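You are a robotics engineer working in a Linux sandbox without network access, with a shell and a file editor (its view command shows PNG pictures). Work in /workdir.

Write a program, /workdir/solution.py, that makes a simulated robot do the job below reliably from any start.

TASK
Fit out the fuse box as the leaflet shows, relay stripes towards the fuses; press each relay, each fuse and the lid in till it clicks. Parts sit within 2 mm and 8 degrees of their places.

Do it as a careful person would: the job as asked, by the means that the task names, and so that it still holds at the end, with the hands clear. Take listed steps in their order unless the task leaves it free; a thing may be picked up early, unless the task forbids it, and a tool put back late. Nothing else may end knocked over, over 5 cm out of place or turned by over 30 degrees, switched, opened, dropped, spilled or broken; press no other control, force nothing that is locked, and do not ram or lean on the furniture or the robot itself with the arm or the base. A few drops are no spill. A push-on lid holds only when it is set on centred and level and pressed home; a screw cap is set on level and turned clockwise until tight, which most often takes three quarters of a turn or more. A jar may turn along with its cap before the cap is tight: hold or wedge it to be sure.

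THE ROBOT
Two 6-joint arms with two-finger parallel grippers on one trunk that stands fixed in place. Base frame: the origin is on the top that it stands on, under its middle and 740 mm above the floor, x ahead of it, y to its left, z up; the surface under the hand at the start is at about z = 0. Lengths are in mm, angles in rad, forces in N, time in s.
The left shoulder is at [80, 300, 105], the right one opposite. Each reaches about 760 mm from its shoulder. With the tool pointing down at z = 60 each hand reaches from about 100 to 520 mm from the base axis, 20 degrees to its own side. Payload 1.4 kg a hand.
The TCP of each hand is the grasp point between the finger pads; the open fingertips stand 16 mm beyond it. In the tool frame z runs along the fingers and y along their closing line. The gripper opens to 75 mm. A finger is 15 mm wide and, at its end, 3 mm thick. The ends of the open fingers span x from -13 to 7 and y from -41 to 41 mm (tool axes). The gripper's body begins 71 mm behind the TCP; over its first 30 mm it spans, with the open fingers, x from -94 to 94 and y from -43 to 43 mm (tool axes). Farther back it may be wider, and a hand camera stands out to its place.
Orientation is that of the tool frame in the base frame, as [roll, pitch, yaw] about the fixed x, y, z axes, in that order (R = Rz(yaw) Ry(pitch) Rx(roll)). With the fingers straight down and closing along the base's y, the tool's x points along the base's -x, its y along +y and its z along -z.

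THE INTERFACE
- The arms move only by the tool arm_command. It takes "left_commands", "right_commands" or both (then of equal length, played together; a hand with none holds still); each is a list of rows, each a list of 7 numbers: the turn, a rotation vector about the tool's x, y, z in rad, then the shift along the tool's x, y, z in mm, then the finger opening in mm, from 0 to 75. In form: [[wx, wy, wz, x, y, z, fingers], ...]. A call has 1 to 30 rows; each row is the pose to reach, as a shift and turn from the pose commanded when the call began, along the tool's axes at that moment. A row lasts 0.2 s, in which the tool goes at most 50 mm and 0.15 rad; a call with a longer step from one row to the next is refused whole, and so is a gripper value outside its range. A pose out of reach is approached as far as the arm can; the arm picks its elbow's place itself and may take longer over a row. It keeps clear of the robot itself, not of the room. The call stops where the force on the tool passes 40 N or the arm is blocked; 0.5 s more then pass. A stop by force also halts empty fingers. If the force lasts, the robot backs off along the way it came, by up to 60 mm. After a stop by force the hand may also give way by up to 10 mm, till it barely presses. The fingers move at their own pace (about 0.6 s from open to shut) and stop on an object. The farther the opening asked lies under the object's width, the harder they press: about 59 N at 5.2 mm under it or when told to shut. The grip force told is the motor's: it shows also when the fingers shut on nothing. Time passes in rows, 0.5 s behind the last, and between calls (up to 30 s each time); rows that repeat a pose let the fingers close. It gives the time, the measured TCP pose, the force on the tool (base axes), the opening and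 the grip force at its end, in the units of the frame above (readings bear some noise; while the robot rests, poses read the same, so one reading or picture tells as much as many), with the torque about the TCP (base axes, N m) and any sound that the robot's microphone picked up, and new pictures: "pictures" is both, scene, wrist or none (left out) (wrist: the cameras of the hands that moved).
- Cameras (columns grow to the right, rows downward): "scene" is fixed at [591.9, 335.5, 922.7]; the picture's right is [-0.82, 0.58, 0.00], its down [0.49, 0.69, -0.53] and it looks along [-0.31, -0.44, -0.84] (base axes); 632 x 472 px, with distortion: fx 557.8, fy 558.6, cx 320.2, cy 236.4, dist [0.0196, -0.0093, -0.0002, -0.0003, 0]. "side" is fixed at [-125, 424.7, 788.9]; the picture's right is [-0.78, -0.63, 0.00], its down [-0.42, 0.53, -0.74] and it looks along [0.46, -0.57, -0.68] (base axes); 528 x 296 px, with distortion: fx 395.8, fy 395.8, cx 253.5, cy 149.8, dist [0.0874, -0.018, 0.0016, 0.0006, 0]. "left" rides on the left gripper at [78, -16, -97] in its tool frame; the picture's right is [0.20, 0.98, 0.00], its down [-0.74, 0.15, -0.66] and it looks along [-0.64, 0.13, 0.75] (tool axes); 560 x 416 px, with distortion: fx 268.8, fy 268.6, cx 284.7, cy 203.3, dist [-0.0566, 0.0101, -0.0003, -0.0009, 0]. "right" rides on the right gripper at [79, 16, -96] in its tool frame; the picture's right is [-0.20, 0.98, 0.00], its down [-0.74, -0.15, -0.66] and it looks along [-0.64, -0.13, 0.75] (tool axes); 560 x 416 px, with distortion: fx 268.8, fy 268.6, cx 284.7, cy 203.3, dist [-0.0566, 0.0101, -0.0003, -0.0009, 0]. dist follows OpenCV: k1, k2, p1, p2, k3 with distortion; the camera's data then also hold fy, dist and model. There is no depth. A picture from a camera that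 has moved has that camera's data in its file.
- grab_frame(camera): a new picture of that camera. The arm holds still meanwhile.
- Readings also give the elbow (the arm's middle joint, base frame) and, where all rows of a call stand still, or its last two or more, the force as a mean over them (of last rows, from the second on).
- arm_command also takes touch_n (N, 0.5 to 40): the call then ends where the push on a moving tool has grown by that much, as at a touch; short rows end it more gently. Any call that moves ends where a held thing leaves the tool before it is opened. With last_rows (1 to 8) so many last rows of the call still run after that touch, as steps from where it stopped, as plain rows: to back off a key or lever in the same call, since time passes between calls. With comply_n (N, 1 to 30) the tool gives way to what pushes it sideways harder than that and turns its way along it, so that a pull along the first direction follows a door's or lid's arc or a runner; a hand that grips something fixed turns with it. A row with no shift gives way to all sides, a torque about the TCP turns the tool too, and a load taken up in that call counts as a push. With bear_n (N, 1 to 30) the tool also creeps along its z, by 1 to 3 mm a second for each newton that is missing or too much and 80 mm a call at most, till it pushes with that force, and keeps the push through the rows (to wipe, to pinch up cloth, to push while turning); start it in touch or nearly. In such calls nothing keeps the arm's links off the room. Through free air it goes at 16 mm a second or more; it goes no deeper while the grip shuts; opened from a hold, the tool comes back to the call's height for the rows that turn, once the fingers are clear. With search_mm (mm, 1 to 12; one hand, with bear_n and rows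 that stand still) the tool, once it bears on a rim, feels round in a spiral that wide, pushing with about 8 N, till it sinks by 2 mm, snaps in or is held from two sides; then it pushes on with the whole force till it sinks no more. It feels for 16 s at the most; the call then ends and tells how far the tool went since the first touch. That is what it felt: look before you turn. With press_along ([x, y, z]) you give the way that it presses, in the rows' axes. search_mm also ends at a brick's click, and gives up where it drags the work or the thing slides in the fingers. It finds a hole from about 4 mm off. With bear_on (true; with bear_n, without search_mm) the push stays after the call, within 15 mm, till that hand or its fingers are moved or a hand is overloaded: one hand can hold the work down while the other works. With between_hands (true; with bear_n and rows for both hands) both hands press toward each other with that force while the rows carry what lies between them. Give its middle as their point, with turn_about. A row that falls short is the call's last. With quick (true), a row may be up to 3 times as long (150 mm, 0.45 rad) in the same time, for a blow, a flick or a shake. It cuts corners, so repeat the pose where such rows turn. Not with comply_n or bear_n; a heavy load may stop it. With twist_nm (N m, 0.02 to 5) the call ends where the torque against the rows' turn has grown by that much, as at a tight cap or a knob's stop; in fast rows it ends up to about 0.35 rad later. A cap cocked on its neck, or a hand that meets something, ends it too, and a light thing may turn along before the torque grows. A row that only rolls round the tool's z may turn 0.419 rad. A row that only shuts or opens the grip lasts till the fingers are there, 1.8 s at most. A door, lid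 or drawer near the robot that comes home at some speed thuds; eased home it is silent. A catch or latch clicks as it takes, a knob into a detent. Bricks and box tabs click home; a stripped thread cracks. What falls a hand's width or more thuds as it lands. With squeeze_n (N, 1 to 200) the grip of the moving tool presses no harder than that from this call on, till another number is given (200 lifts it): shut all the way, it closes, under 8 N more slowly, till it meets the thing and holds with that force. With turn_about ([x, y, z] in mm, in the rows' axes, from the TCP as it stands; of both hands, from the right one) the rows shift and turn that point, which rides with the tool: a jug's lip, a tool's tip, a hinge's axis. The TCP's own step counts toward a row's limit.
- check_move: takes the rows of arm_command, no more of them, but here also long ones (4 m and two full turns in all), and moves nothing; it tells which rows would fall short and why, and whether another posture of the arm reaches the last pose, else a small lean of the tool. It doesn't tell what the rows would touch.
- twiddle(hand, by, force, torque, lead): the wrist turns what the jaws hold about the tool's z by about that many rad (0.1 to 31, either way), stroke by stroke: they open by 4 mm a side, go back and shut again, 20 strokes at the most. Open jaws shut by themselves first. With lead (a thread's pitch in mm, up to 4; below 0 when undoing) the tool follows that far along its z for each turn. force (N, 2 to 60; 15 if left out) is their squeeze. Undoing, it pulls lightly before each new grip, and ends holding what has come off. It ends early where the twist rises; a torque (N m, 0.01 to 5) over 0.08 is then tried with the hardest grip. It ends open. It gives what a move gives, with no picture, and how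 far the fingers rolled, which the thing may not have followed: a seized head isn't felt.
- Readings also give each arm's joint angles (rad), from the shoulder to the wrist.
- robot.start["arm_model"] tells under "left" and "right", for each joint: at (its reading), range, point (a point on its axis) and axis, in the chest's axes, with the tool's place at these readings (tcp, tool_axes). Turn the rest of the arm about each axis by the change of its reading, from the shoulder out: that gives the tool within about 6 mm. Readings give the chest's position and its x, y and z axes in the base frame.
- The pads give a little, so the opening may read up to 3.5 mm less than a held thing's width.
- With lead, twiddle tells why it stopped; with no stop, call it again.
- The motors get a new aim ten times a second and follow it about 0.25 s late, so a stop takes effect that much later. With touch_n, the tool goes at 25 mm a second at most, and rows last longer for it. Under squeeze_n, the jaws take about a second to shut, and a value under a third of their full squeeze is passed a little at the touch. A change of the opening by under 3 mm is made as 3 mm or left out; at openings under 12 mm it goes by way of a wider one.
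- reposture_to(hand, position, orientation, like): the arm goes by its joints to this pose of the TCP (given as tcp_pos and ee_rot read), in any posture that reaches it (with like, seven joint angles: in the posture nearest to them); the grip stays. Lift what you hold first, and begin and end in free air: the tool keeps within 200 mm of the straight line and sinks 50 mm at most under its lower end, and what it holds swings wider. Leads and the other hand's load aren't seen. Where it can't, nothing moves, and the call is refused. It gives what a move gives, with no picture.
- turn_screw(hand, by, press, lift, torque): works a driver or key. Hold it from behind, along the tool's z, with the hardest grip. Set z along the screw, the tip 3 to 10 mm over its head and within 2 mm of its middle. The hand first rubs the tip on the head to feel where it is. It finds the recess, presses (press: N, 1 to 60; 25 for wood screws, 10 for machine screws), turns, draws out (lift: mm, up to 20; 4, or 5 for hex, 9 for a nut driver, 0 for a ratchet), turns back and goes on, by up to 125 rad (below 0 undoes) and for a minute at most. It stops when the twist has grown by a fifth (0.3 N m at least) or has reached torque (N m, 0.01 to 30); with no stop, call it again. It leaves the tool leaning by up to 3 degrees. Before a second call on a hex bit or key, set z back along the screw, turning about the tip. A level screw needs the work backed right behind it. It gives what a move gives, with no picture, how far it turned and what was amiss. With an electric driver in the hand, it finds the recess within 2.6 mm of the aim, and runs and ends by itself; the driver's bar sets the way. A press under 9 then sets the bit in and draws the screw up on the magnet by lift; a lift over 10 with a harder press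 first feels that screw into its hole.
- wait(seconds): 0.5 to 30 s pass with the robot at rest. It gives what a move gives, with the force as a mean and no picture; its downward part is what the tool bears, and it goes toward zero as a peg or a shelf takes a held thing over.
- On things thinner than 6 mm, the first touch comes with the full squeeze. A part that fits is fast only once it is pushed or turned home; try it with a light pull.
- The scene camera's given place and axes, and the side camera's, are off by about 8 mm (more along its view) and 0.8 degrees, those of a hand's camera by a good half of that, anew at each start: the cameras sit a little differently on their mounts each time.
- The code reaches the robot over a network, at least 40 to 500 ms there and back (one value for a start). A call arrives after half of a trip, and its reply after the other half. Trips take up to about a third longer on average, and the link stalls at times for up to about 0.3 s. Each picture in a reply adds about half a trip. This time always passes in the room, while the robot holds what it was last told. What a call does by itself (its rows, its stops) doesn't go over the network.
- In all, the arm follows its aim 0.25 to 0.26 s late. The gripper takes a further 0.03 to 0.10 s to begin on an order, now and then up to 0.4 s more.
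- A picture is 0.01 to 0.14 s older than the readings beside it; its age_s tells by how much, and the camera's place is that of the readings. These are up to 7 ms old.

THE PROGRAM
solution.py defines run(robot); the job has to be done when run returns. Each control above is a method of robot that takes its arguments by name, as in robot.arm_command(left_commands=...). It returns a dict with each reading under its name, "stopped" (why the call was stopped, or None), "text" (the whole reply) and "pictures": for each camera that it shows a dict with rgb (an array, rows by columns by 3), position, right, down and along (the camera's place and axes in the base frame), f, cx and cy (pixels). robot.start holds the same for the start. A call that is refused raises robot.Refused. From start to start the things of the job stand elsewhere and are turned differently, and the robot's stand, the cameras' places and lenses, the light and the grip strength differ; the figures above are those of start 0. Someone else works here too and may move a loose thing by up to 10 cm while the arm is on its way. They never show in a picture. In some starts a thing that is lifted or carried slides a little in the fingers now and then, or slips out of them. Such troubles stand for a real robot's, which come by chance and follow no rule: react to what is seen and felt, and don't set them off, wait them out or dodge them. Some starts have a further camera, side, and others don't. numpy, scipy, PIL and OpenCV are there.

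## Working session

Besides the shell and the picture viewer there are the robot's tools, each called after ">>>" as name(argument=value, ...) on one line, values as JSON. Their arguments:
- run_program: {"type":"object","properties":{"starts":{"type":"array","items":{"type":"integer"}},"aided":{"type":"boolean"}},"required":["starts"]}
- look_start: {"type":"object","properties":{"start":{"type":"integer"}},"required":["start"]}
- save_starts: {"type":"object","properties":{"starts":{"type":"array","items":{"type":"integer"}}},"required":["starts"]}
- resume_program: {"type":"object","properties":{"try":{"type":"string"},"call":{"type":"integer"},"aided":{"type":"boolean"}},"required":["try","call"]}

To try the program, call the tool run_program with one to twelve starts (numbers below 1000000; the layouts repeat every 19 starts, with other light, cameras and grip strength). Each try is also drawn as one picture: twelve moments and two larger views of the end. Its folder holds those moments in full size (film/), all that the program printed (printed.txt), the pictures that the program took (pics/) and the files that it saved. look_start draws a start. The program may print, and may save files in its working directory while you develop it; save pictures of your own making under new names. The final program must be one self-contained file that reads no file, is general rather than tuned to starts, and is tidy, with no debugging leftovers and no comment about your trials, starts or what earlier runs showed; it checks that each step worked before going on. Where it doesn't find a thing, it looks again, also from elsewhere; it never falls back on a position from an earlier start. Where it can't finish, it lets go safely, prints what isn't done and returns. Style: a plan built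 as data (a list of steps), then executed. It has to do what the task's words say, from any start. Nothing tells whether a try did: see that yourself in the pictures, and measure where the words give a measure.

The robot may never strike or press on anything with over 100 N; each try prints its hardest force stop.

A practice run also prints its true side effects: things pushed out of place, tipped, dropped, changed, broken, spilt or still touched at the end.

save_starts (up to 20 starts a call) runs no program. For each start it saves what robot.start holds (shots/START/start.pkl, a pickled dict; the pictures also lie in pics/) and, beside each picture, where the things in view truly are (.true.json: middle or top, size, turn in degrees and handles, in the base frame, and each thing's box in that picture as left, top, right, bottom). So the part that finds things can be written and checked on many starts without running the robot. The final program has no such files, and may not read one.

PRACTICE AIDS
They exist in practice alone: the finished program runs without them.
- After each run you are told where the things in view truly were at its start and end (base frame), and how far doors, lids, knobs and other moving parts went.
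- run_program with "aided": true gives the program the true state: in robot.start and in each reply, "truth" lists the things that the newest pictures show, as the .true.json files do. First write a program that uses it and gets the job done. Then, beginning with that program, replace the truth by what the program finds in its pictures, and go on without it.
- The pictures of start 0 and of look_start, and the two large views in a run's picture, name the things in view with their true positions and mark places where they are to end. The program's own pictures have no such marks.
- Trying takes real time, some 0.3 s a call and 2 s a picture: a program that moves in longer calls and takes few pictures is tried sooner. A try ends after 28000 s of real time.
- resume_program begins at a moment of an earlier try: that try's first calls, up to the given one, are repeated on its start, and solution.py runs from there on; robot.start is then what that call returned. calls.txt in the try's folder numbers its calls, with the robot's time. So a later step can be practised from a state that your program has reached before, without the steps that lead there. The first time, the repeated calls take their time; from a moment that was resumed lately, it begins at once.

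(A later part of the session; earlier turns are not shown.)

View /workdir/v/a.png

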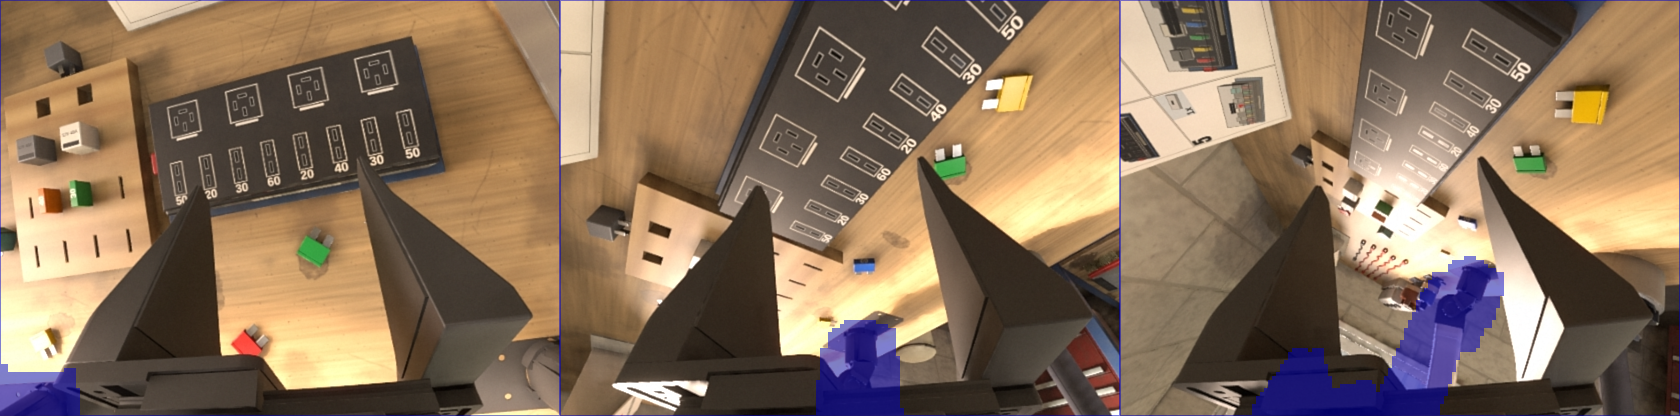

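>>> run_program(starts=[154,155,156,157,158,159,160,161,162,163,164,165])

```text
start 154: the program ran to its end; ended at 1636 s after 808 calls; force stops 0; side effects: none; picture: runs/044_start154/film.png
truly, at the start (base frame, mm): fuse box middle [329.0, -57.0, 25.0], turned -19.0 degrees; red fuse middle [411.0, 382.0, 4.0], turned -26.0 degrees; yellow fuse middle [198.0, 275.0, 4.0], turned 117.0 degrees; green fuse middle [55.0, 98.0, 4.0], turned 116.0 degrees; blue fuse middle [335.0, 106.0, 4.0], turned 7.0 degrees; yellow fuse middle [440.0, 98.0, 4.0], turned -166.0 degrees; orange fuse middle [324.0, 262.0, 24.0], turned 90.0 degrees; green fuse middle [324.0, 217.0, 24.0], turned 90.0 degrees; red fuse middle [283.0, 379.0, 4.0], turned 166.0 degrees; grey relay middle [387.0, 272.0, 28.0], turned 90.0 degrees; white relay middle [387.0, 208.0, 28.0], turned 90.0 degrees; grey relay middle [503.0, 155.0, 14.0], turned -98.0 degrees; teal relay middle [456.0, 359.0, 14.0], turned 35.0 degrees; clear lid middle [309.0, -302.0, 40.0], turned 162.0 degrees; fuse and relay board middle [354.0, 240.0, 10.0], turned -90.0 degrees; lid board middle [344.0, -327.0, 5.0], turned -100.0 degrees
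truly, at the end (base frame, mm): fuse box middle [329.0, -57.0, 25.0], turned -19.0 degrees; red fuse middle [218.0, -48.0, 55.0], turned -19.0 degrees; yellow fuse middle [335.0, -88.0, 55.0], turned -19.0 degrees; green fuse middle [276.0, -68.0, 55.0], turned 161.0 degrees; blue fuse middle [306.0, -78.0, 55.0], turned 161.0 degrees; yellow fuse middle [247.0, -58.0, 55.0], turned 161.0 degrees; orange fuse middle [364.0, -98.0, 55.0], turned -19.0 degrees; green fuse middle [394.0, -108.0, 55.0], turned -19.0 degrees; red fuse middle [423.0, -118.0, 55.0], turned 161.0 degrees; grey relay middle [251.0, 1.0, 58.0], turned 161.0 degrees; white relay middle [309.0, -19.0, 58.0], turned 161.0 degrees; grey relay middle [368.0, -39.0, 58.0], turned 161.0 degrees; teal relay middle [427.0, -59.0, 58.0], turned 161.0 degrees; clear lid middle [329.0, -57.0, 71.0], turned 161.0 degrees; lid board middle [344.0, -327.0, 5.0], turned -100.0 degrees; red plug middle [257.0, 572.0, 8.0], turned 0.0 degrees
All relays, all fuses and the lid have clicked home.

start 155: the program ran to its end; ended at 1909 s after 922 calls; force stops 0; side effects: none; picture: runs/044_start155/film.png
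truly, at the start (base frame, mm): fuse box middle [310.0, -40.0, 25.0], turned -90.0 degrees; red fuse middle [165.0, 37.0, 4.0], turned 107.0 degrees; yellow fuse middle [272.0, 366.0, 4.0], turned 89.0 degrees; green fuse middle [462.0, 20.0, 4.0], turned 24.0 degrees; blue fuse middle [170.0, 380.0, 4.0], turned 174.0 degrees; yellow fuse middle [342.0, 396.0, 4.0], turned 48.0 degrees; orange fuse middle [324.0, 262.0, 24.0], turned 90.0 degrees; green fuse middle [324.0, 217.0, 24.0], turned 90.0 degrees; red fuse middle [534.0, 325.0, 4.0], turned -63.0 degrees; grey relay middle [387.0, 272.0, 28.0], turned 90.0 degrees; white relay middle [387.0, 208.0, 28.0], turned 90.0 degrees; grey relay middle [497.0, 203.0, 14.0], turned 96.0 degrees; teal relay middle [498.0, 104.0, 14.0], turned 22.0 degrees; clear lid middle [312.0, -367.0, 40.0], turned 142.0 degrees; fuse and relay board middle [354.0, 240.0, 10.0], turned -90.0 degrees; lid board middle [348.0, -324.0, 5.0], turned -90.0 degrees
truly, at the end (base frame, mm): fuse box middle [310.0, -40.0, 25.0], turned -90.0 degrees; red fuse middle [283.0, 68.0, 55.0], turned 90.0 degrees; yellow fuse middle [283.0, -56.0, 55.0], turned -90.0 degrees; green fuse middle [283.0, -118.0, 55.0], turned 90.0 degrees; blue fuse middle [283.0, -25.0, 55.0], turned 90.0 degrees; yellow fuse middle [283.0, 37.0, 55.0], turned 90.0 degrees; orange fuse middle [283.0, -87.0, 55.0], turned 90.0 degrees; green fuse middle [283.0, 6.0, 55.0], turned 90.0 degrees; red fuse middle [283.0, -149.0, 55.0], turned 90.0 degrees; grey relay middle [340.0, -71.0, 58.0], turned 90.0 degrees; white relay middle [340.0, -9.0, 58.0], turned 90.0 degrees; grey relay middle [340.0, 53.0, 58.0], turned 90.0 degrees; teal relay middle [340.0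, -133.0, 58.0], turned 90.0 degrees; clear lid middle [310.0, -40.0, 71.0], turned -90.0 degrees; lid board middle [348.0, -324.0, 5.0], turned -90.0 degrees; red plug middle [257.0, 572.0, 8.0], turned 0.0 degrees
All relays, all fuses and the lid have clicked home.

start 156: the program ran to its end; ended at 1779 s after 931 calls; force stops 0; side effects: none; picture: runs/044_start156/film.png
truly, at the start (base frame, mm): fuse box middle [310.0, -90.0, 25.0], turned -90.0 degrees; red fuse middle [585.0, 264.0, 4.0], turned -74.0 degrees; yellow fuse middle [184.0, 18.0, 4.0], turned -116.0 degrees; green fuse middle [101.0, 29.0, 4.0], turned 96.0 degrees; blue fuse middle [371.0, 348.0, 4.0], turned -91.0 degrees; yellow fuse middle [436.0, 6.0, 4.0], turned 47.0 degrees; orange fuse middle [324.0, 213.0, 24.0], turned 90.0 degrees; green fuse middle [324.0, 168.0, 24.0], turned 90.0 degrees; red fuse middle [496.0, 64.0, 4.0], turned -107.0 degrees; grey relay middle [387.0, 222.0, 28.0], turned 90.0 degrees; white relay middle [387.0, 158.0, 28.0], turned 90.0 degrees; grey relay middle [168.0, 291.0, 14.0], turned 156.0 degrees; teal relay middle [272.0, 306.0, 14.0], turned 166.0 degrees; clear lid middle [350.0, -360.0, 40.0], turned 173.0 degrees; lid board middle [362.0, -392.0, 5.0], turned -90.0 degrees; fuse and relay board middle [355.0, 190.0, 10.0], turned -90.0 degrees
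truly, at the end (base frame, mm): fuse box middle [310.0, -90.0, 25.0], turned -90.0 degrees; red fuse middle [283.0, 18.0, 55.0], turned 90.0 degrees; yellow fuse middle [283.0, -13.0, 55.0], turned 90.0 degrees; green fuse middle [283.0, -168.0, 55.0], turned -90.0 degrees; blue fuse middle [283.0, -75.0, 55.0], turned 90.0 degrees; yellow fuse middle [283.0, -106.0, 55.0], turned 90.0 degrees; orange fuse middle [283.0, -137.0, 55.0], turned 90.0 degrees; green fuse middle [283.0, -44.0, 55.0], turned -90.0 degrees; red fuse middle [283.0, -199.0, 55.0], turned 90.0 degrees; grey relay middle [340.0, 3.0, 58.0], turned 90.0 degrees; white relay middle [340.0, -59.0, 58.0], turned 90.0 degrees; grey relay middle [340.0, -121.0, 58.0], turned 90.0 degrees; teal relay middle [340.0, -183.0, 58.0], turned 90.0 degrees; clear lid middle [310.0, -90.0, 71.0], turned -90.0 degrees; lid board middle [362.0, -392.0, 5.0], turned -90.0 degrees; red plug middle [257.0, 522.0, 8.0], turned 0.0 degrees
fuse 5, yellow: the yellow fuse is no longer where it was
All relays, all fuses and the lid have clicked home.

start 157: the program ran to its end; ended at 1572 s after 771 calls; force stops 0; side effects: none; picture: runs/044_start157/film.png
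truly, at the start (base frame, mm): fuse box middle [214.0, -206.0, 25.0], turned 81.0 degrees; red fuse middle [103.0, 162.0, 4.0], turned -18.0 degrees; yellow fuse middle [287.0, 294.0, 4.0], turned 7.0 degrees; green fuse middle [338.0, 257.0, 4.0], turned -168.0 degrees; blue fuse middle [403.0, -50.0, 4.0], turned 70.0 degrees; yellow fuse middle [219.0, 204.0, 4.0], turned 97.0 degrees; orange fuse middle [274.0, 112.0, 24.0], turned 90.0 degrees; green fuse middle [274.0, 67.0, 24.0], turned 90.0 degrees; red fuse middle [343.0, -142.0, 4.0], turned -150.0 degrees; grey relay middle [337.0, 122.0, 28.0], turned 90.0 degrees; white relay middle [337.0, 58.0, 28.0], turned 90.0 degrees; grey relay middle [251.0, 224.0, 14.0], turned 97.0 degrees; teal relay middle [473.0, 104.0, 14.0], turned 87.0 degrees; clear lid middle [311.0, -519.0, 40.0], turned 33.0 degrees; fuse box leaflet middle [563.0, -148.0, 133.0], turned -85.0 degrees; lid board middle [309.0, -470.0, 5.0], turned -86.0 degrees
truly, at the end (base frame, mm): fuse box middle [214.0, -206.0, 25.0], turned 81.0 degrees; red fuse middle [224.0, -317.0, 55.0], turned 81.0 degrees; yellow fuse middle [229.0, -287.0, 55.0], turned 81.0 degrees; green fuse middle [233.0, -256.0, 55.0], turned 81.0 degrees; blue fuse middle [238.0, -225.0, 55.0], turned 81.0 degrees; yellow fuse middle [243.0, -195.0, 55.0], turned 81.0 degrees; orange fuse middle [248.0, -164.0, 55.0], turned 81.0 degrees; green fuse middle [253.0, -134.0, 55.0], turned 81.0 degrees; red fuse middle [257.0, -103.0, 54.0], turned -99.0 degrees; grey relay middle [189.0, -171.0, 58.0], turned -99.0 degrees; white relay middle [180.0, -232.0, 58.0], turned -99.0 degrees; grey relay middle [170.0, -293.0, 58.0], turned -99.0 degrees; teal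 relay middle [199.0, -109.0, 58.0], turned -99.0 degrees; clear lid middle [214.0, -206.0, 71.0], turned 81.0 degrees; lid board middle [309.0, -470.0, 5.0], turned -86.0 degrees; black plug middle [277.0, 467.0, 8.0], turned 0.0 degrees
All relays, all fuses and the lid have clicked home.

start 158: the program ran to its end; ended at 1654 s after 875 calls; force stops 0; side effects: none; picture: runs/044_start158/film.png
truly, at the start (base frame, mm): fuse box middle [225.0, -87.0, 25.0], turned 10.0 degrees; red fuse middle [458.0, 347.0, 4.0], turned -33.0 degrees; yellow fuse middle [275.0, 325.0, 4.0], turned -158.0 degrees; green fuse middle [422.0, -38.0, 4.0], turned -141.0 degrees; blue fuse middle [200.0, 31.0, 4.0], turned -83.0 degrees; yellow fuse middle [490.0, 231.0, 4.0], turned 124.0 degrees; orange fuse middle [274.0, 212.0, 24.0], turned 90.0 degrees; green fuse middle [274.0, 167.0, 24.0], turned 90.0 degrees; red fuse middle [34.0, 132.0, 4.0], turned -135.0 degrees; grey relay middle [337.0, 222.0, 28.0], turned 90.0 degrees; white relay middle [337.0, 158.0, 28.0], turned 90.0 degrees; grey relay middle [190.0, 302.0, 14.0], turned 173.0 degrees; teal relay middle [312.0, 52.0, 14.0], turned 30.0 degrees; clear lid middle [291.0, -381.0, 40.0], turned -55.0 degrees; lid board middle [303.0, -327.0, 5.0], turned -68.0 degrees; fuse and relay board middle [304.0, 190.0, 10.0], turned -90.0 degrees
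truly, at the end (base frame, mm): fuse box middle [225.0, -87.0, 25.0], turned 10.0 degrees; red fuse middle [123.0, -133.0, 55.0], turned -170.0 degrees; yellow fuse middle [245.0, -111.0, 55.0], turned -170.0 degrees; green fuse middle [306.0, -100.0, 55.0], turned -170.0 degrees; blue fuse middle [214.0, -117.0, 55.0], turned 10.0 degrees; yellow fuse middle [153.0, -127.0, 55.0], turned 10.0 degrees; orange fuse middle [275.0, -106.0, 55.0], turned 10.0 degrees; green fuse middle [184.0, -122.0, 55.0], turned -170.0 degrees; red fuse middle [337.0, -95.0, 55.0], turned 10.0 degrees; grey relay middle [128.0, -74.0, 58.0], turned -170.0 degrees; white relay middle [189.0, -63.0, 58.0], turned -170.0 degrees; grey relay middle [250.0, -52.0, 58.0], turned -170.0 degrees; teal relay middle [311.0, -41.0, 58.0], turned -170.0 degrees; clear lid middle [225.0, -87.0, 71.0], turned 10.0 degrees; lid board middle [303.0, -327.0, 5.0], turned -68.0 degrees; red plug middle [207.0, 522.0, 8.0], turned 0.0 degrees
All relays, all fuses and the lid have clicked home.

start 159: the program ran to its end; ended at 2107 s after 899 calls; force stops 0; side effects: none; picture: runs/044_start159/film.png
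truly, at the start (base frame, mm): fuse box middle [280.0, -140.0, 25.0], turned 18.0 degrees; red fuse middle [587.0, 130.0, 4.0], turned 70.0 degrees; yellow fuse middle [142.0, 216.0, 4.0], turned 1.0 degrees; green fuse middle [575.0, 213.0, 4.0], turned 82.0 degrees; blue fuse middle [471.0, -52.0, 4.0], turned -165.0 degrees; yellow fuse middle [423.0, 9.0, 4.0], turned 3.0 degrees; orange fuse middle [324.0, 162.0, 24.0], turned 90.0 degrees; green fuse middle [324.0, 117.0, 24.0], turned 90.0 degrees; red fuse middle [126.0, 47.0, 4.0], turned -104.0 degrees; grey relay middle [387.0, 172.0, 28.0], turned 90.0 degrees; white relay middle [387.0, 108.0, 28.0], turned 90.0 degrees; grey relay middle [515.0, 119.0, 14.0], turned -73.0 degrees; teal relay middle [447.0, 260.0, 14.0], turned 110.0 degrees; clear lid middle [328.0, -420.0, 40.0], turned -140.0 degrees; lid board middle [362.0, -375.0, 5.0], turned -91.0 degrees; fuse and relay board middle [354.0, 140.0, 10.0], turned -90.0 degrees
truly, at the end (base frame, mm): fuse box middle [280.0, -140.0, 25.0], turned 18.0 degrees; red fuse middle [392.0, -132.0, 55.0], turned 18.0 degrees; yellow fuse middle [303.0, -161.0, 54.0], turned 18.0 degrees; green fuse middle [362.0, -142.0, 55.0], turned -162.0 degrees; blue fuse middle [274.0, -171.0, 55.0], turned -162.0 degrees; yellow fuse middle [215.0, -190.0, 55.0], turned 18.0 degrees; orange fuse middle [333.0, -151.0, 55.0], turned -162.0 degrees; green fuse middle [244.0, -180.0, 54.0], turned 18.0 degrees; red fuse middle [185.0, -199.0, 55.0], turned 18.0 degrees; grey relay middle [182.0, -140.0, 58.0], turned -162.0 degrees; white relay middle [241.0, -121.0, 58.0], turned -162.0 degrees; grey relay middle [300.0, -102.0, 58.0], turned -162.0 degrees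; teal relay middle [359.0, -83.0, 58.0], turned -162.0 degrees; clear lid middle [280.0, -140.0, 71.0], turned -162.0 degrees; lid board middle [362.0, -375.0, 5.0], turned -91.0 degrees; red plug middle [292.0, 507.0, 8.0], turned 0.0 degrees
All relays, all fuses and the lid have clicked home.

start 160: the program ran to its end; ended at 1886 s after 837 calls; force stops 0; side effects: none; picture: runs/044_start160/film.png
truly, at the start (base frame, mm): fuse box middle [271.0, -108.0, 25.0], turned 173.0 degrees; red fuse middle [155.0, 54.0, 4.0], turned 174.0 degrees; yellow fuse middle [282.0, 8.0, 4.0], turned 23.0 degrees; green fuse middle [334.0, 286.0, 4.0], turned -53.0 degrees; blue fuse middle [474.0, -61.0, 4.0], turned 28.0 degrees; yellow fuse middle [173.0, 249.0, 4.0], turned 171.0 degrees; orange fuse middle [324.0, 162.0, 24.0], turned 90.0 degrees; green fuse middle [324.0, 117.0, 24.0], turned 90.0 degrees; red fuse middle [451.0, 303.0, 4.0], turned -55.0 degrees; grey relay middle [387.0, 172.0, 28.0], turned 90.0 degrees; white relay middle [387.0, 108.0, 28.0], turned 90.0 degrees; grey relay middle [480.0, 4.0, 14.0], turned 88.0 degrees; teal relay middle [508.0, 177.0, 14.0], turned 107.0 degrees; clear lid middle [324.0, -393.0, 40.0], turned 170.0 degrees; lid board middle [317.0, -387.0, 5.0], turned -87.0 degrees; fuse and relay board middle [354.0, 140.0, 10.0], turned -90.0 degrees
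truly, at the end (base frame, mm): fuse box middle [271.0, -108.0, 25.0], turned 173.0 degrees; red fuse middle [166.0, -69.0, 54.0], turned 173.0 degrees; yellow fuse middle [351.0, -90.0, 54.0], turned 173.0 degrees; green fuse middle [320.0, -87.0, 55.0], turned -7.0 degrees; blue fuse middle [289.0, -83.0, 55.0], turned -7.0 degrees; yellow fuse middle [259.0, -80.0, 55.0], turned -7.0 degrees; orange fuse middle [228.0, -76.0, 54.0], turned 173.0 degrees; green fuse middle [197.0, -72.0, 55.0], turned -7.0 degrees; red fuse middle [382.0, -94.0, 55.0], turned 173.0 degrees; grey relay middle [237.0, -134.0, 58.0], turned -7.0 degrees; white relay middle [298.0, -141.0, 58.0], turned -7.0 degrees; grey relay middle [360.0, -148.0, 58.0], turned -7.0 degrees; teal relay middle [175.0, -127.0, 58.0], turned -7.0 degrees; clear lid middle [271.0, -108.0, 71.0], turned 173.0 degrees; lid board middle [317.0, -387.0, 5.0], turned -87.0 degrees; red plug middle [257.0, 472.0, 8.0], turned 0.0 degrees
All relays, all fuses and the lid have clicked home.

start 161: the program ran to its end; ended at 2129 s after 988 calls; force stops 0; side effects: none; picture: runs/044_start161/film.png
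truly, at the start (base frame, mm): fuse box middle [316.0, -101.0, 25.0], turned -178.0 degrees; red fuse middle [142.0, 222.0, 4.0], turned 68.0 degrees; yellow fuse middle [331.0, 27.0, 4.0], turned -6.0 degrees; green fuse middle [571.0, 125.0, 4.0], turned -61.0 degrees; blue fuse middle [408.0, 18.0, 4.0], turned 6.0 degrees; yellow fuse middle [112.0, -34.0, 4.0], turned -128.0 degrees; orange fuse middle [324.0, 162.0, 24.0], turned 90.0 degrees; green fuse middle [324.0, 117.0, 24.0], turned 90.0 degrees; red fuse middle [524.0, 285.0, 4.0], turned -119.0 degrees; grey relay middle [387.0, 172.0, 28.0], turned 90.0 degrees; white relay middle [387.0, 108.0, 28.0], turned 90.0 degrees; grey relay middle [171.0, 68.0, 14.0], turned 44.0 degrees; teal relay middle [292.0, 23.0, 14.0], turned -87.0 degrees; clear lid middle [320.0, -457.0, 40.0], turned -51.0 degrees; fuse and relay board middle [354.0, 140.0, 10.0], turned -90.0 degrees; lid board middle [320.0, -453.0, 5.0], turned -92.0 degrees
truly, at the end (base frame, mm): fuse box middle [316.0, -101.0, 25.0], turned -178.0 degrees; red fuse middle [207.0, -78.0, 55.0], turned -178.0 degrees; yellow fuse middle [299.0, -75.0, 55.0], turned -178.0 degrees; green fuse middle [238.0, -77.0, 55.0], turned 2.0 degrees; blue fuse middle [330.0, -74.0, 55.0], turned 2.0 degrees; yellow fuse middle [392.0, -71.0, 55.0], turned -178.0 degrees; orange fuse middle [268.0, -76.0, 55.0], turned -178.0 degrees; green fuse middle [361.0, -72.0, 55.0], turned 2.0 degrees; red fuse middle [423.0, -70.0, 55.0], turned 2.0 degrees; grey relay middle [286.0, -132.0, 58.0], turned 2.0 degrees; white relay middle [348.0, -130.0, 58.0], turned 2.0 degrees; grey relay middle [410.0, -127.0, 58.0], turned 2.0 degrees; teal relay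 middle [224.0, -135.0, 58.0], turned 2.0 degrees; clear lid middle [316.0, -101.0, 71.0], turned 2.0 degrees; lid board middle [320.0, -453.0, 5.0], turned -92.0 degrees; red plug middle [257.0, 472.0, 8.0], turned 0.0 degrees
fuse 8, red: the fingers met something above the red fuse
lid: the lid has left the fingers
All relays, all fuses and the lid have clicked home.

start 162: the program ran to its end; ended at 1624 s after 861 calls; force stops 0; side effects: none; picture: runs/044_start162/film.png
truly, at the start (base frame, mm): fuse box middle [310.0, -140.0, 25.0], turned -90.0 degrees; red fuse middle [510.0, 111.0, 4.0], turned -101.0 degrees; yellow fuse middle [65.0, 141.0, 4.0], turned -64.0 degrees; green fuse middle [457.0, -70.0, 4.0], turned 12.0 degrees; blue fuse middle [352.0, 274.0, 4.0], turned 158.0 degrees; yellow fuse middle [83.0, -5.0, 4.0], turned 64.0 degrees; orange fuse middle [324.0, 162.0, 24.0], turned 90.0 degrees; green fuse middle [324.0, 117.0, 24.0], turned 90.0 degrees; red fuse middle [200.0, 11.0, 4.0], turned -3.0 degrees; grey relay middle [387.0, 172.0, 28.0], turned 90.0 degrees; white relay middle [387.0, 108.0, 28.0], turned 90.0 degrees; grey relay middle [504.0, 237.0, 14.0], turned 65.0 degrees; teal relay middle [452.0, 254.0, 14.0], turned -44.0 degrees; clear lid middle [319.0, -465.0, 40.0], turned -52.0 degrees; lid board middle [330.0, -427.0, 5.0], turned -80.0 degrees; fuse and relay board middle [354.0, 140.0, 10.0], turned -90.0 degrees
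truly, at the end (base frame, mm): fuse box middle [310.0, -140.0, 25.0], turned -90.0 degrees; red fuse middle [283.0, -249.0, 54.0], turned -90.0 degrees; yellow fuse middle [283.0, -63.0, 55.0], turned 90.0 degrees; green fuse middle [283.0, -218.0, 55.0], turned 90.0 degrees; blue fuse middle [283.0, -125.0, 55.0], turned 90.0 degrees; yellow fuse middle [283.0, -156.0, 54.0], turned 90.0 degrees; orange fuse middle [283.0, -187.0, 55.0], turned -90.0 degrees; green fuse middle [283.0, -94.0, 55.0], turned 90.0 degrees; red fuse middle [283.0, -32.0, 55.0], turned 90.0 degrees; grey relay middle [340.0, -171.0, 58.0], turned 90.0 degrees; white relay middle [340.0, -109.0, 58.0], turned 90.0 degrees; grey relay middle [340.0, -47.0, 58.0], turned 89.0 degrees; teal relay middle [340.0, -233.0, 58.0], turned 90.0 degrees; clear lid middle [310.0, -140.0, 71.0], turned 90.0 degrees; lid board middle [330.0, -427.0, 5.0], turned -80.0 degrees; red plug middle [257.0, 472.0, 8.0], turned 0.0 degrees
relay 2, white: the white relay is no longer where it was
All relays, all fuses and the lid have clicked home.

start 163: the program ran to its end; ended at 1578 s after 796 calls; force stops 0; side effects: none; picture: runs/044_start163/film.png
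truly, at the start (base frame, mm): fuse box middle [308.0, -114.0, 25.0], turned -27.0 degrees; red fuse middle [611.0, 184.0, 4.0], turned 97.0 degrees; yellow fuse middle [202.0, 65.0, 4.0], turned 82.0 degrees; green fuse middle [466.0, 317.0, 4.0], turned 92.0 degrees; blue fuse middle [92.0, 142.0, 4.0], turned -8.0 degrees; yellow fuse middle [566.0, 238.0, 4.0], turned -168.0 degrees; orange fuse middle [324.0, 162.0, 24.0], turned 90.0 degrees; green fuse middle [324.0, 117.0, 24.0], turned 90.0 degrees; red fuse middle [415.0, 293.0, 4.0], turned -111.0 degrees; grey relay middle [387.0, 172.0, 28.0], turned 90.0 degrees; white relay middle [387.0, 108.0, 28.0], turned 90.0 degrees; grey relay middle [496.0, 159.0, 14.0], turned -80.0 degrees; teal relay middle [530.0, 104.0, 14.0], turned -51.0 degrees; clear lid middle [321.0, -425.0, 40.0], turned 135.0 degrees; lid board middle [354.0, -424.0, 5.0], turned -80.0 degrees; fuse and relay board middle [354.0, 140.0, 10.0], turned -90.0 degrees
truly, at the end (base frame, mm): fuse box middle [308.0, -114.0, 25.0], turned -27.0 degrees; red fuse middle [392.0, -188.0, 55.0], turned 153.0 degrees; yellow fuse middle [309.0, -145.0, 54.0], turned 153.0 degrees; green fuse middle [254.0, -117.0, 55.0], turned 153.0 degrees; blue fuse middle [282.0, -131.0, 54.0], turned -27.0 degrees; yellow fuse middle [227.0, -103.0, 55.0], turned -27.0 degrees; orange fuse middle [337.0, -159.0, 55.0], turned 153.0 degrees; green fuse middle [364.0, -174.0, 55.0], turned 153.0 degrees; red fuse middle [199.0, -88.0, 55.0], turned -27.0 degrees; grey relay middle [239.0, -45.0, 58.0], turned 153.0 degrees; white relay middle [294.0, -73.0, 58.0], turned 152.0 degrees; grey relay middle [349.0, -102.0, 58.0], turned 152.0 degrees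; teal relay middle [404.0, -130.0, 58.0], turned 152.0 degrees; clear lid middle [308.0, -114.0, 71.0], turned 153.0 degrees; lid board middle [354.0, -424.0, 5.0], turned -80.0 degrees; red plug middle [257.0, 472.0, 8.0], turned 0.0 degrees
All relays, all fuses and the lid have clicked home.

start 164: the program ran to its end; ended at 1849 s after 856 calls; force stops 0; side effects: none; picture: runs/044_start164/film.png
truly, at the start (base frame, mm): fuse box middle [288.0, -168.0, 25.0], turned -163.0 degrees; red fuse middle [457.0, 280.0, 4.0], turned -51.0 degrees; yellow fuse middle [255.0, -15.0, 4.0], turned -142.0 degrees; green fuse middle [387.0, 284.0, 4.0], turned -154.0 degrees; blue fuse middle [390.0, 10.0, 4.0], turned -112.0 degrees; yellow fuse middle [323.0, 1.0, 4.0], turned 24.0 degrees; orange fuse middle [324.0, 162.0, 24.0], turned 90.0 degrees; green fuse middle [324.0, 117.0, 24.0], turned 90.0 degrees; red fuse middle [146.0, -9.0, 4.0], turned 135.0 degrees; grey relay middle [387.0, 172.0, 28.0], turned 90.0 degrees; white relay middle [387.0, 108.0, 28.0], turned 90.0 degrees; grey relay middle [514.0, 107.0, 14.0], turned 55.0 degrees; teal relay middle [259.0, 301.0, 14.0], turned -170.0 degrees; clear lid middle [319.0, -451.0, 40.0], turned 50.0 degrees; lid board middle [360.0, -424.0, 5.0], turned -94.0 degrees; fuse and relay board middle [354.0, 140.0, 10.0], turned -90.0 degrees
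truly, at the end (base frame, mm): fuse box middle [288.0, -168.0, 25.0], turned -163.0 degrees; red fuse middle [176.0, -173.0, 55.0], turned 17.0 degrees; yellow fuse middle [355.0, -120.0, 54.0], turned -163.0 degrees; green fuse middle [325.0, -129.0, 55.0], turned -163.0 degrees; blue fuse middle [295.0, -138.0, 55.0], turned -163.0 degrees; yellow fuse middle [266.0, -147.0, 55.0], turned -163.0 degrees; orange fuse middle [236.0, -156.0, 55.0], turned 17.0 degrees; green fuse middle [206.0, -165.0, 55.0], turned 17.0 degrees; red fuse middle [384.0, -111.0, 54.0], turned -163.0 degrees; grey relay middle [386.0, -170.0, 58.0], turned 17.0 degrees; white relay middle [326.0, -188.0, 58.0], turned 17.0 degrees; grey relay middle [267.0, -206.0, 58.0], turned 17.0 degrees; teal relay middle [207.0, -223.0, 58.0], turned 17.0 degrees; clear lid middle [288.0, -168.0, 71.0], turned 17.0 degrees; lid board middle [360.0, -424.0, 5.0], turned -94.0 degrees; red plug middle [257.0, 472.0, 8.0], turned 0.0 degrees
fuse 1, red: the red fuse is no longer where it was
All relays, all fuses and the lid have clicked home.

start 165: the program ran to its end; ended at 1651 s after 851 calls; force stops 0; side effects: none; picture: runs/044_start165/film.png
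truly, at the start (base frame, mm): fuse box middle [341.0, -75.0, 25.0], turned -90.0 degrees; red fuse middle [128.0, 5.0, 4.0], turned -54.0 degrees; yellow fuse middle [233.0, -159.0, 4.0], turned 40.0 degrees; green fuse middle [222.0, -85.0, 4.0], turned -40.0 degrees; blue fuse middle [190.0, 105.0, 4.0], turned 126.0 degrees; yellow fuse middle [146.0, 286.0, 4.0], turned -162.0 degrees; orange fuse middle [324.0, 212.0, 24.0], turned 90.0 degrees; green fuse middle [324.0, 167.0, 24.0], turned 90.0 degrees; red fuse middle [412.0, 384.0, 4.0], turned -64.0 degrees; grey relay middle [387.0, 222.0, 28.0], turned 90.0 degrees; white relay middle [387.0, 158.0, 28.0], turned 90.0 degrees; grey relay middle [500.0, 188.0, 14.0], turned -172.0 degrees; teal relay middle [288.0, 331.0, 14.0], turned 154.0 degrees; clear lid middle [351.0, -390.0, 40.0], turned 13.0 degrees; fuse and relay board middle [354.0, 190.0, 10.0], turned -90.0 degrees; lid board middle [346.0, -413.0, 5.0], turned -74.0 degrees
truly, at the end (base frame, mm): fuse box middle [341.0, -75.0, 25.0], turned -90.0 degrees; red fuse middle [313.0, 33.0, 55.0], turned -90.0 degrees; yellow fuse middle [313.0, 2.0, 55.0], turned -90.0 degrees; green fuse middle [313.0, -29.0, 55.0], turned -90.0 degrees; blue fuse middle [314.0, -60.0, 55.0], turned 90.0 degrees; yellow fuse middle [314.0, -91.0, 55.0], turned -90.0 degrees; orange fuse middle [314.0, -122.0, 55.0], turned 90.0 degrees; green fuse middle [314.0, -153.0, 55.0], turned 90.0 degrees; red fuse middle [315.0, -184.0, 55.0], turned 90.0 degrees; grey relay middle [371.0, -106.0, 58.0], turned 90.0 degrees; white relay middle [371.0, -44.0, 58.0], turned 90.0 degrees; grey relay middle [370.0, 18.0, 58.0], turned 90.0 degrees; teal relay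 middle [372.0, -168.0, 58.0], turned 90.0 degrees; clear lid middle [341.0, -75.0, 71.0], turned 91.0 degrees; lid board middle [346.0, -413.0, 5.0], turned -74.0 degrees; red plug middle [257.0, 522.0, 8.0], turned 0.0 degrees
All relays, all fuses and the lid have clicked home.
```

```bash
cd /workdir; cmp solution.py dev/lib_044.py && echo same; ls runs/044_start161 | head; cat > /tmp/chk.py <<'E'
import numpy as np
R={
154:((329,-57,-19),"r218,-48 y335,-88 g276,-68 b306,-78 y247,-58 o364,-98 g394,-108 r423,-118","G251,1,161 W309,-19,161 G368,-39,161 T427,-59,161"),
155:((310,-40,-90),"r283,68 y283,-56 g283,-118 b283,-25 y283,37 o283,-87 g283,6 r283,-149","G340,-71,90 W340,-9,90 G340,53,90 T340,-133,90"),
156:((310,-90,-90),"r283,18 y283,-13 g283,-168 b283,-75 y283,-106 o283,-137 g283,-44 r283,-199","G340,3,90 W340,-59,90 G340,-121,90 T340,-183,90"),
157:((214,-206,81),"r224,-317 y229,-287 g233,-256 b238,-225 y243,-195 o248,-164 g253,-134 r257,-103","G189,-171,-99 W180,-232,-99 G170,-293,-99 T199,-109,-99"),
158:((225,-87,10),"r123,-133 y245,-111 g306,-100 b214,-117 y153,-127 o275,-106 g184,-122 r337,-95","G128,-74,-170 W189,-63,-170 G250,-52,-170 T311,-41,-170"),
159:((280,-140,18),"r392,-132 y303,-161 g362,-142 b274,-171 y215,-190 o333,-151 g244,-180 r185,-199","G182,-140,-162 W241,-121,-162 G300,-102,-162 T359,-83,-162"),
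160:((271,-108,173),"r166,-69 y351,-90 g320,-87 b289,-83 y259,-80 o228,-76 g197,-72 r382,-94","G237,-134,-7 W298,-141,-7 G360,-148,-7 T175,-127,-7"),
161:((316,-101,-178),"r207,-78 y299,-75 g238,-77 b330,-74 y392,-71 o268,-76 g361,-72 r423,-70","G286,-132,2 W348,-130,2 G410,-127,2 T224,-135,2"),
162:((310,-140,-90),"r283,-249 y283,-63 g283,-218 b283,-125 y283,-156 o283,-187 g283,-94 r283,-32","G340,-171,90 W340,-109,90 G340,-47,89 T340,-233,90"),
163:((308,-114,-27),"r392,-188 y309,-145 g254,-117 b282,-131 y227,-103 o337,-159 g364,-174 r199,-88","G239,-45,153 W294,-73,152 G349,-102,152 T404,-130,152"),
164:((288,-168,-163),"r176,-173 y355,-120 g325,-129 b295,-138 y266,-147 o236,-156 g206,-165 r384,-111","G386,-170,17 W326,-188,17 G267,-206,17 T207,-223,17"),
165:((341,-75,-90),"r313,33 y313,2 g313,-29 b314,-60 y314,-91 o314,-122 g314,-153 r315,-184","G371,-106,90 W371,-44,90 G370,18,90 T372,-168,90")}
for s,((x,y,a),F,L) in R.items():
    c,n=np.cos(np.radians(a)),np.sin(np.radians(a)); out=[]
    for txt,x0,dx,yy in ((F,-108.5,31,-27),(L,-93,62,30)):
        P=[(t[0],*map(float,t[1:].split(','))) for t in txt.split()]
        Q=sorted((c*(p[1]-x)+n*(p[2]-y),-n*(p[1]-x)+c*(p[2]-y),p[0],(p[3]-a)%360 if len(p)>3 else None) for p in P)
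        out+=[''.join(q[2] for q in Q),'%.1f'%max(np.hypot(q[0]-x0-dx*k,q[1]-yy) for k,q in enumerate(Q))]
    print(s,*out,[q[3] for q in Q])
E
python3 /tmp/chk.py; grep -nE "open\(|pickle|truth|imwrite|start [0-9]|TODO" solution.py | head
```

```text
same
calls.txt
film
film.png
pics
printed.txt
solution.py
154 rygbyogr 0.9 GWGT 0.7 [180.0, 180.0, 180.0, 180.0]
155 rygbyogr 0.5 GWGT 0.0 [180.0, 180.0, 180.0, 180.0]
156 rygbyogr 0.5 GWGT 0.0 [180.0, 180.0, 180.0, 180.0]
157 rygbyogr 0.6 GWGT 0.5 [180.0, 180.0, 180.0, 180.0]
158 rygbyogr 0.8 GWGT 0.5 [180.0, 180.0, 180.0, 180.0]
159 rygbyogr 0.7 GWGT 0.3 [180.0, 180.0, 180.0, 180.0]
160 rygbyogr 1.2 GWGT 1.2 [180.0, 180.0, 180.0, 180.0]
161 rygbyogr 0.8 GWGT 0.8 [180.0, 180.0, 180.0, 180.0]
162 rygbyogr 0.5 GWGT 0.0 [179.0, 180.0, 180.0, 180.0]
163 rygbyogr 1.1 GWGT 0.7 [180.0, 179.0, 179.0, 179.0]
164 rygbyogr 1.0 GWGT 1.2 [180.0, 180.0, 180.0, 180.0]
165 rygbyogr 1.1 GWGT 1.0 [180.0, 180.0, 180.0, 180.0]
```

View /workdir/runs/044_start161/film.png

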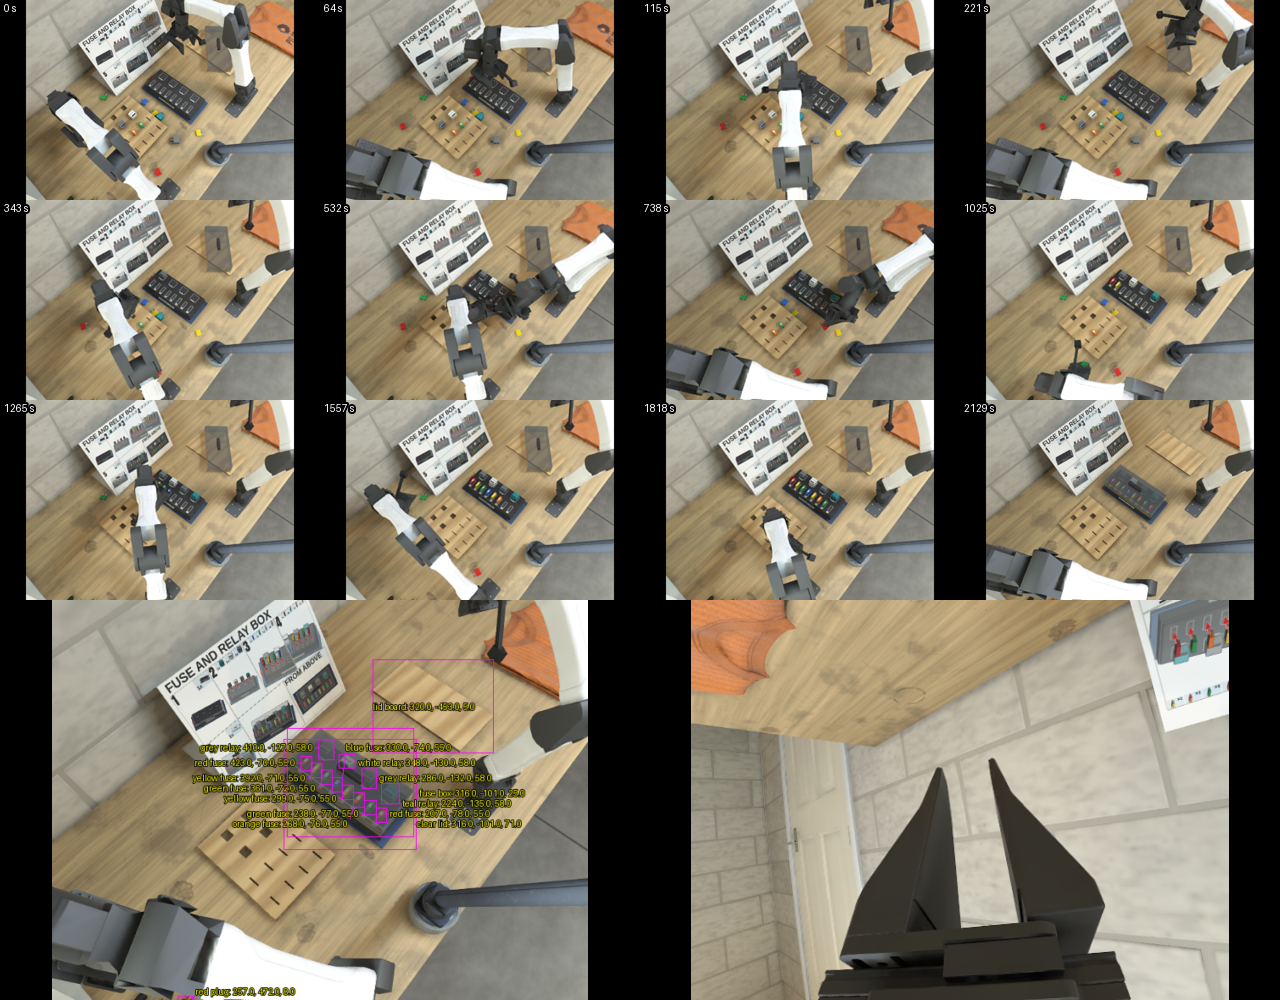

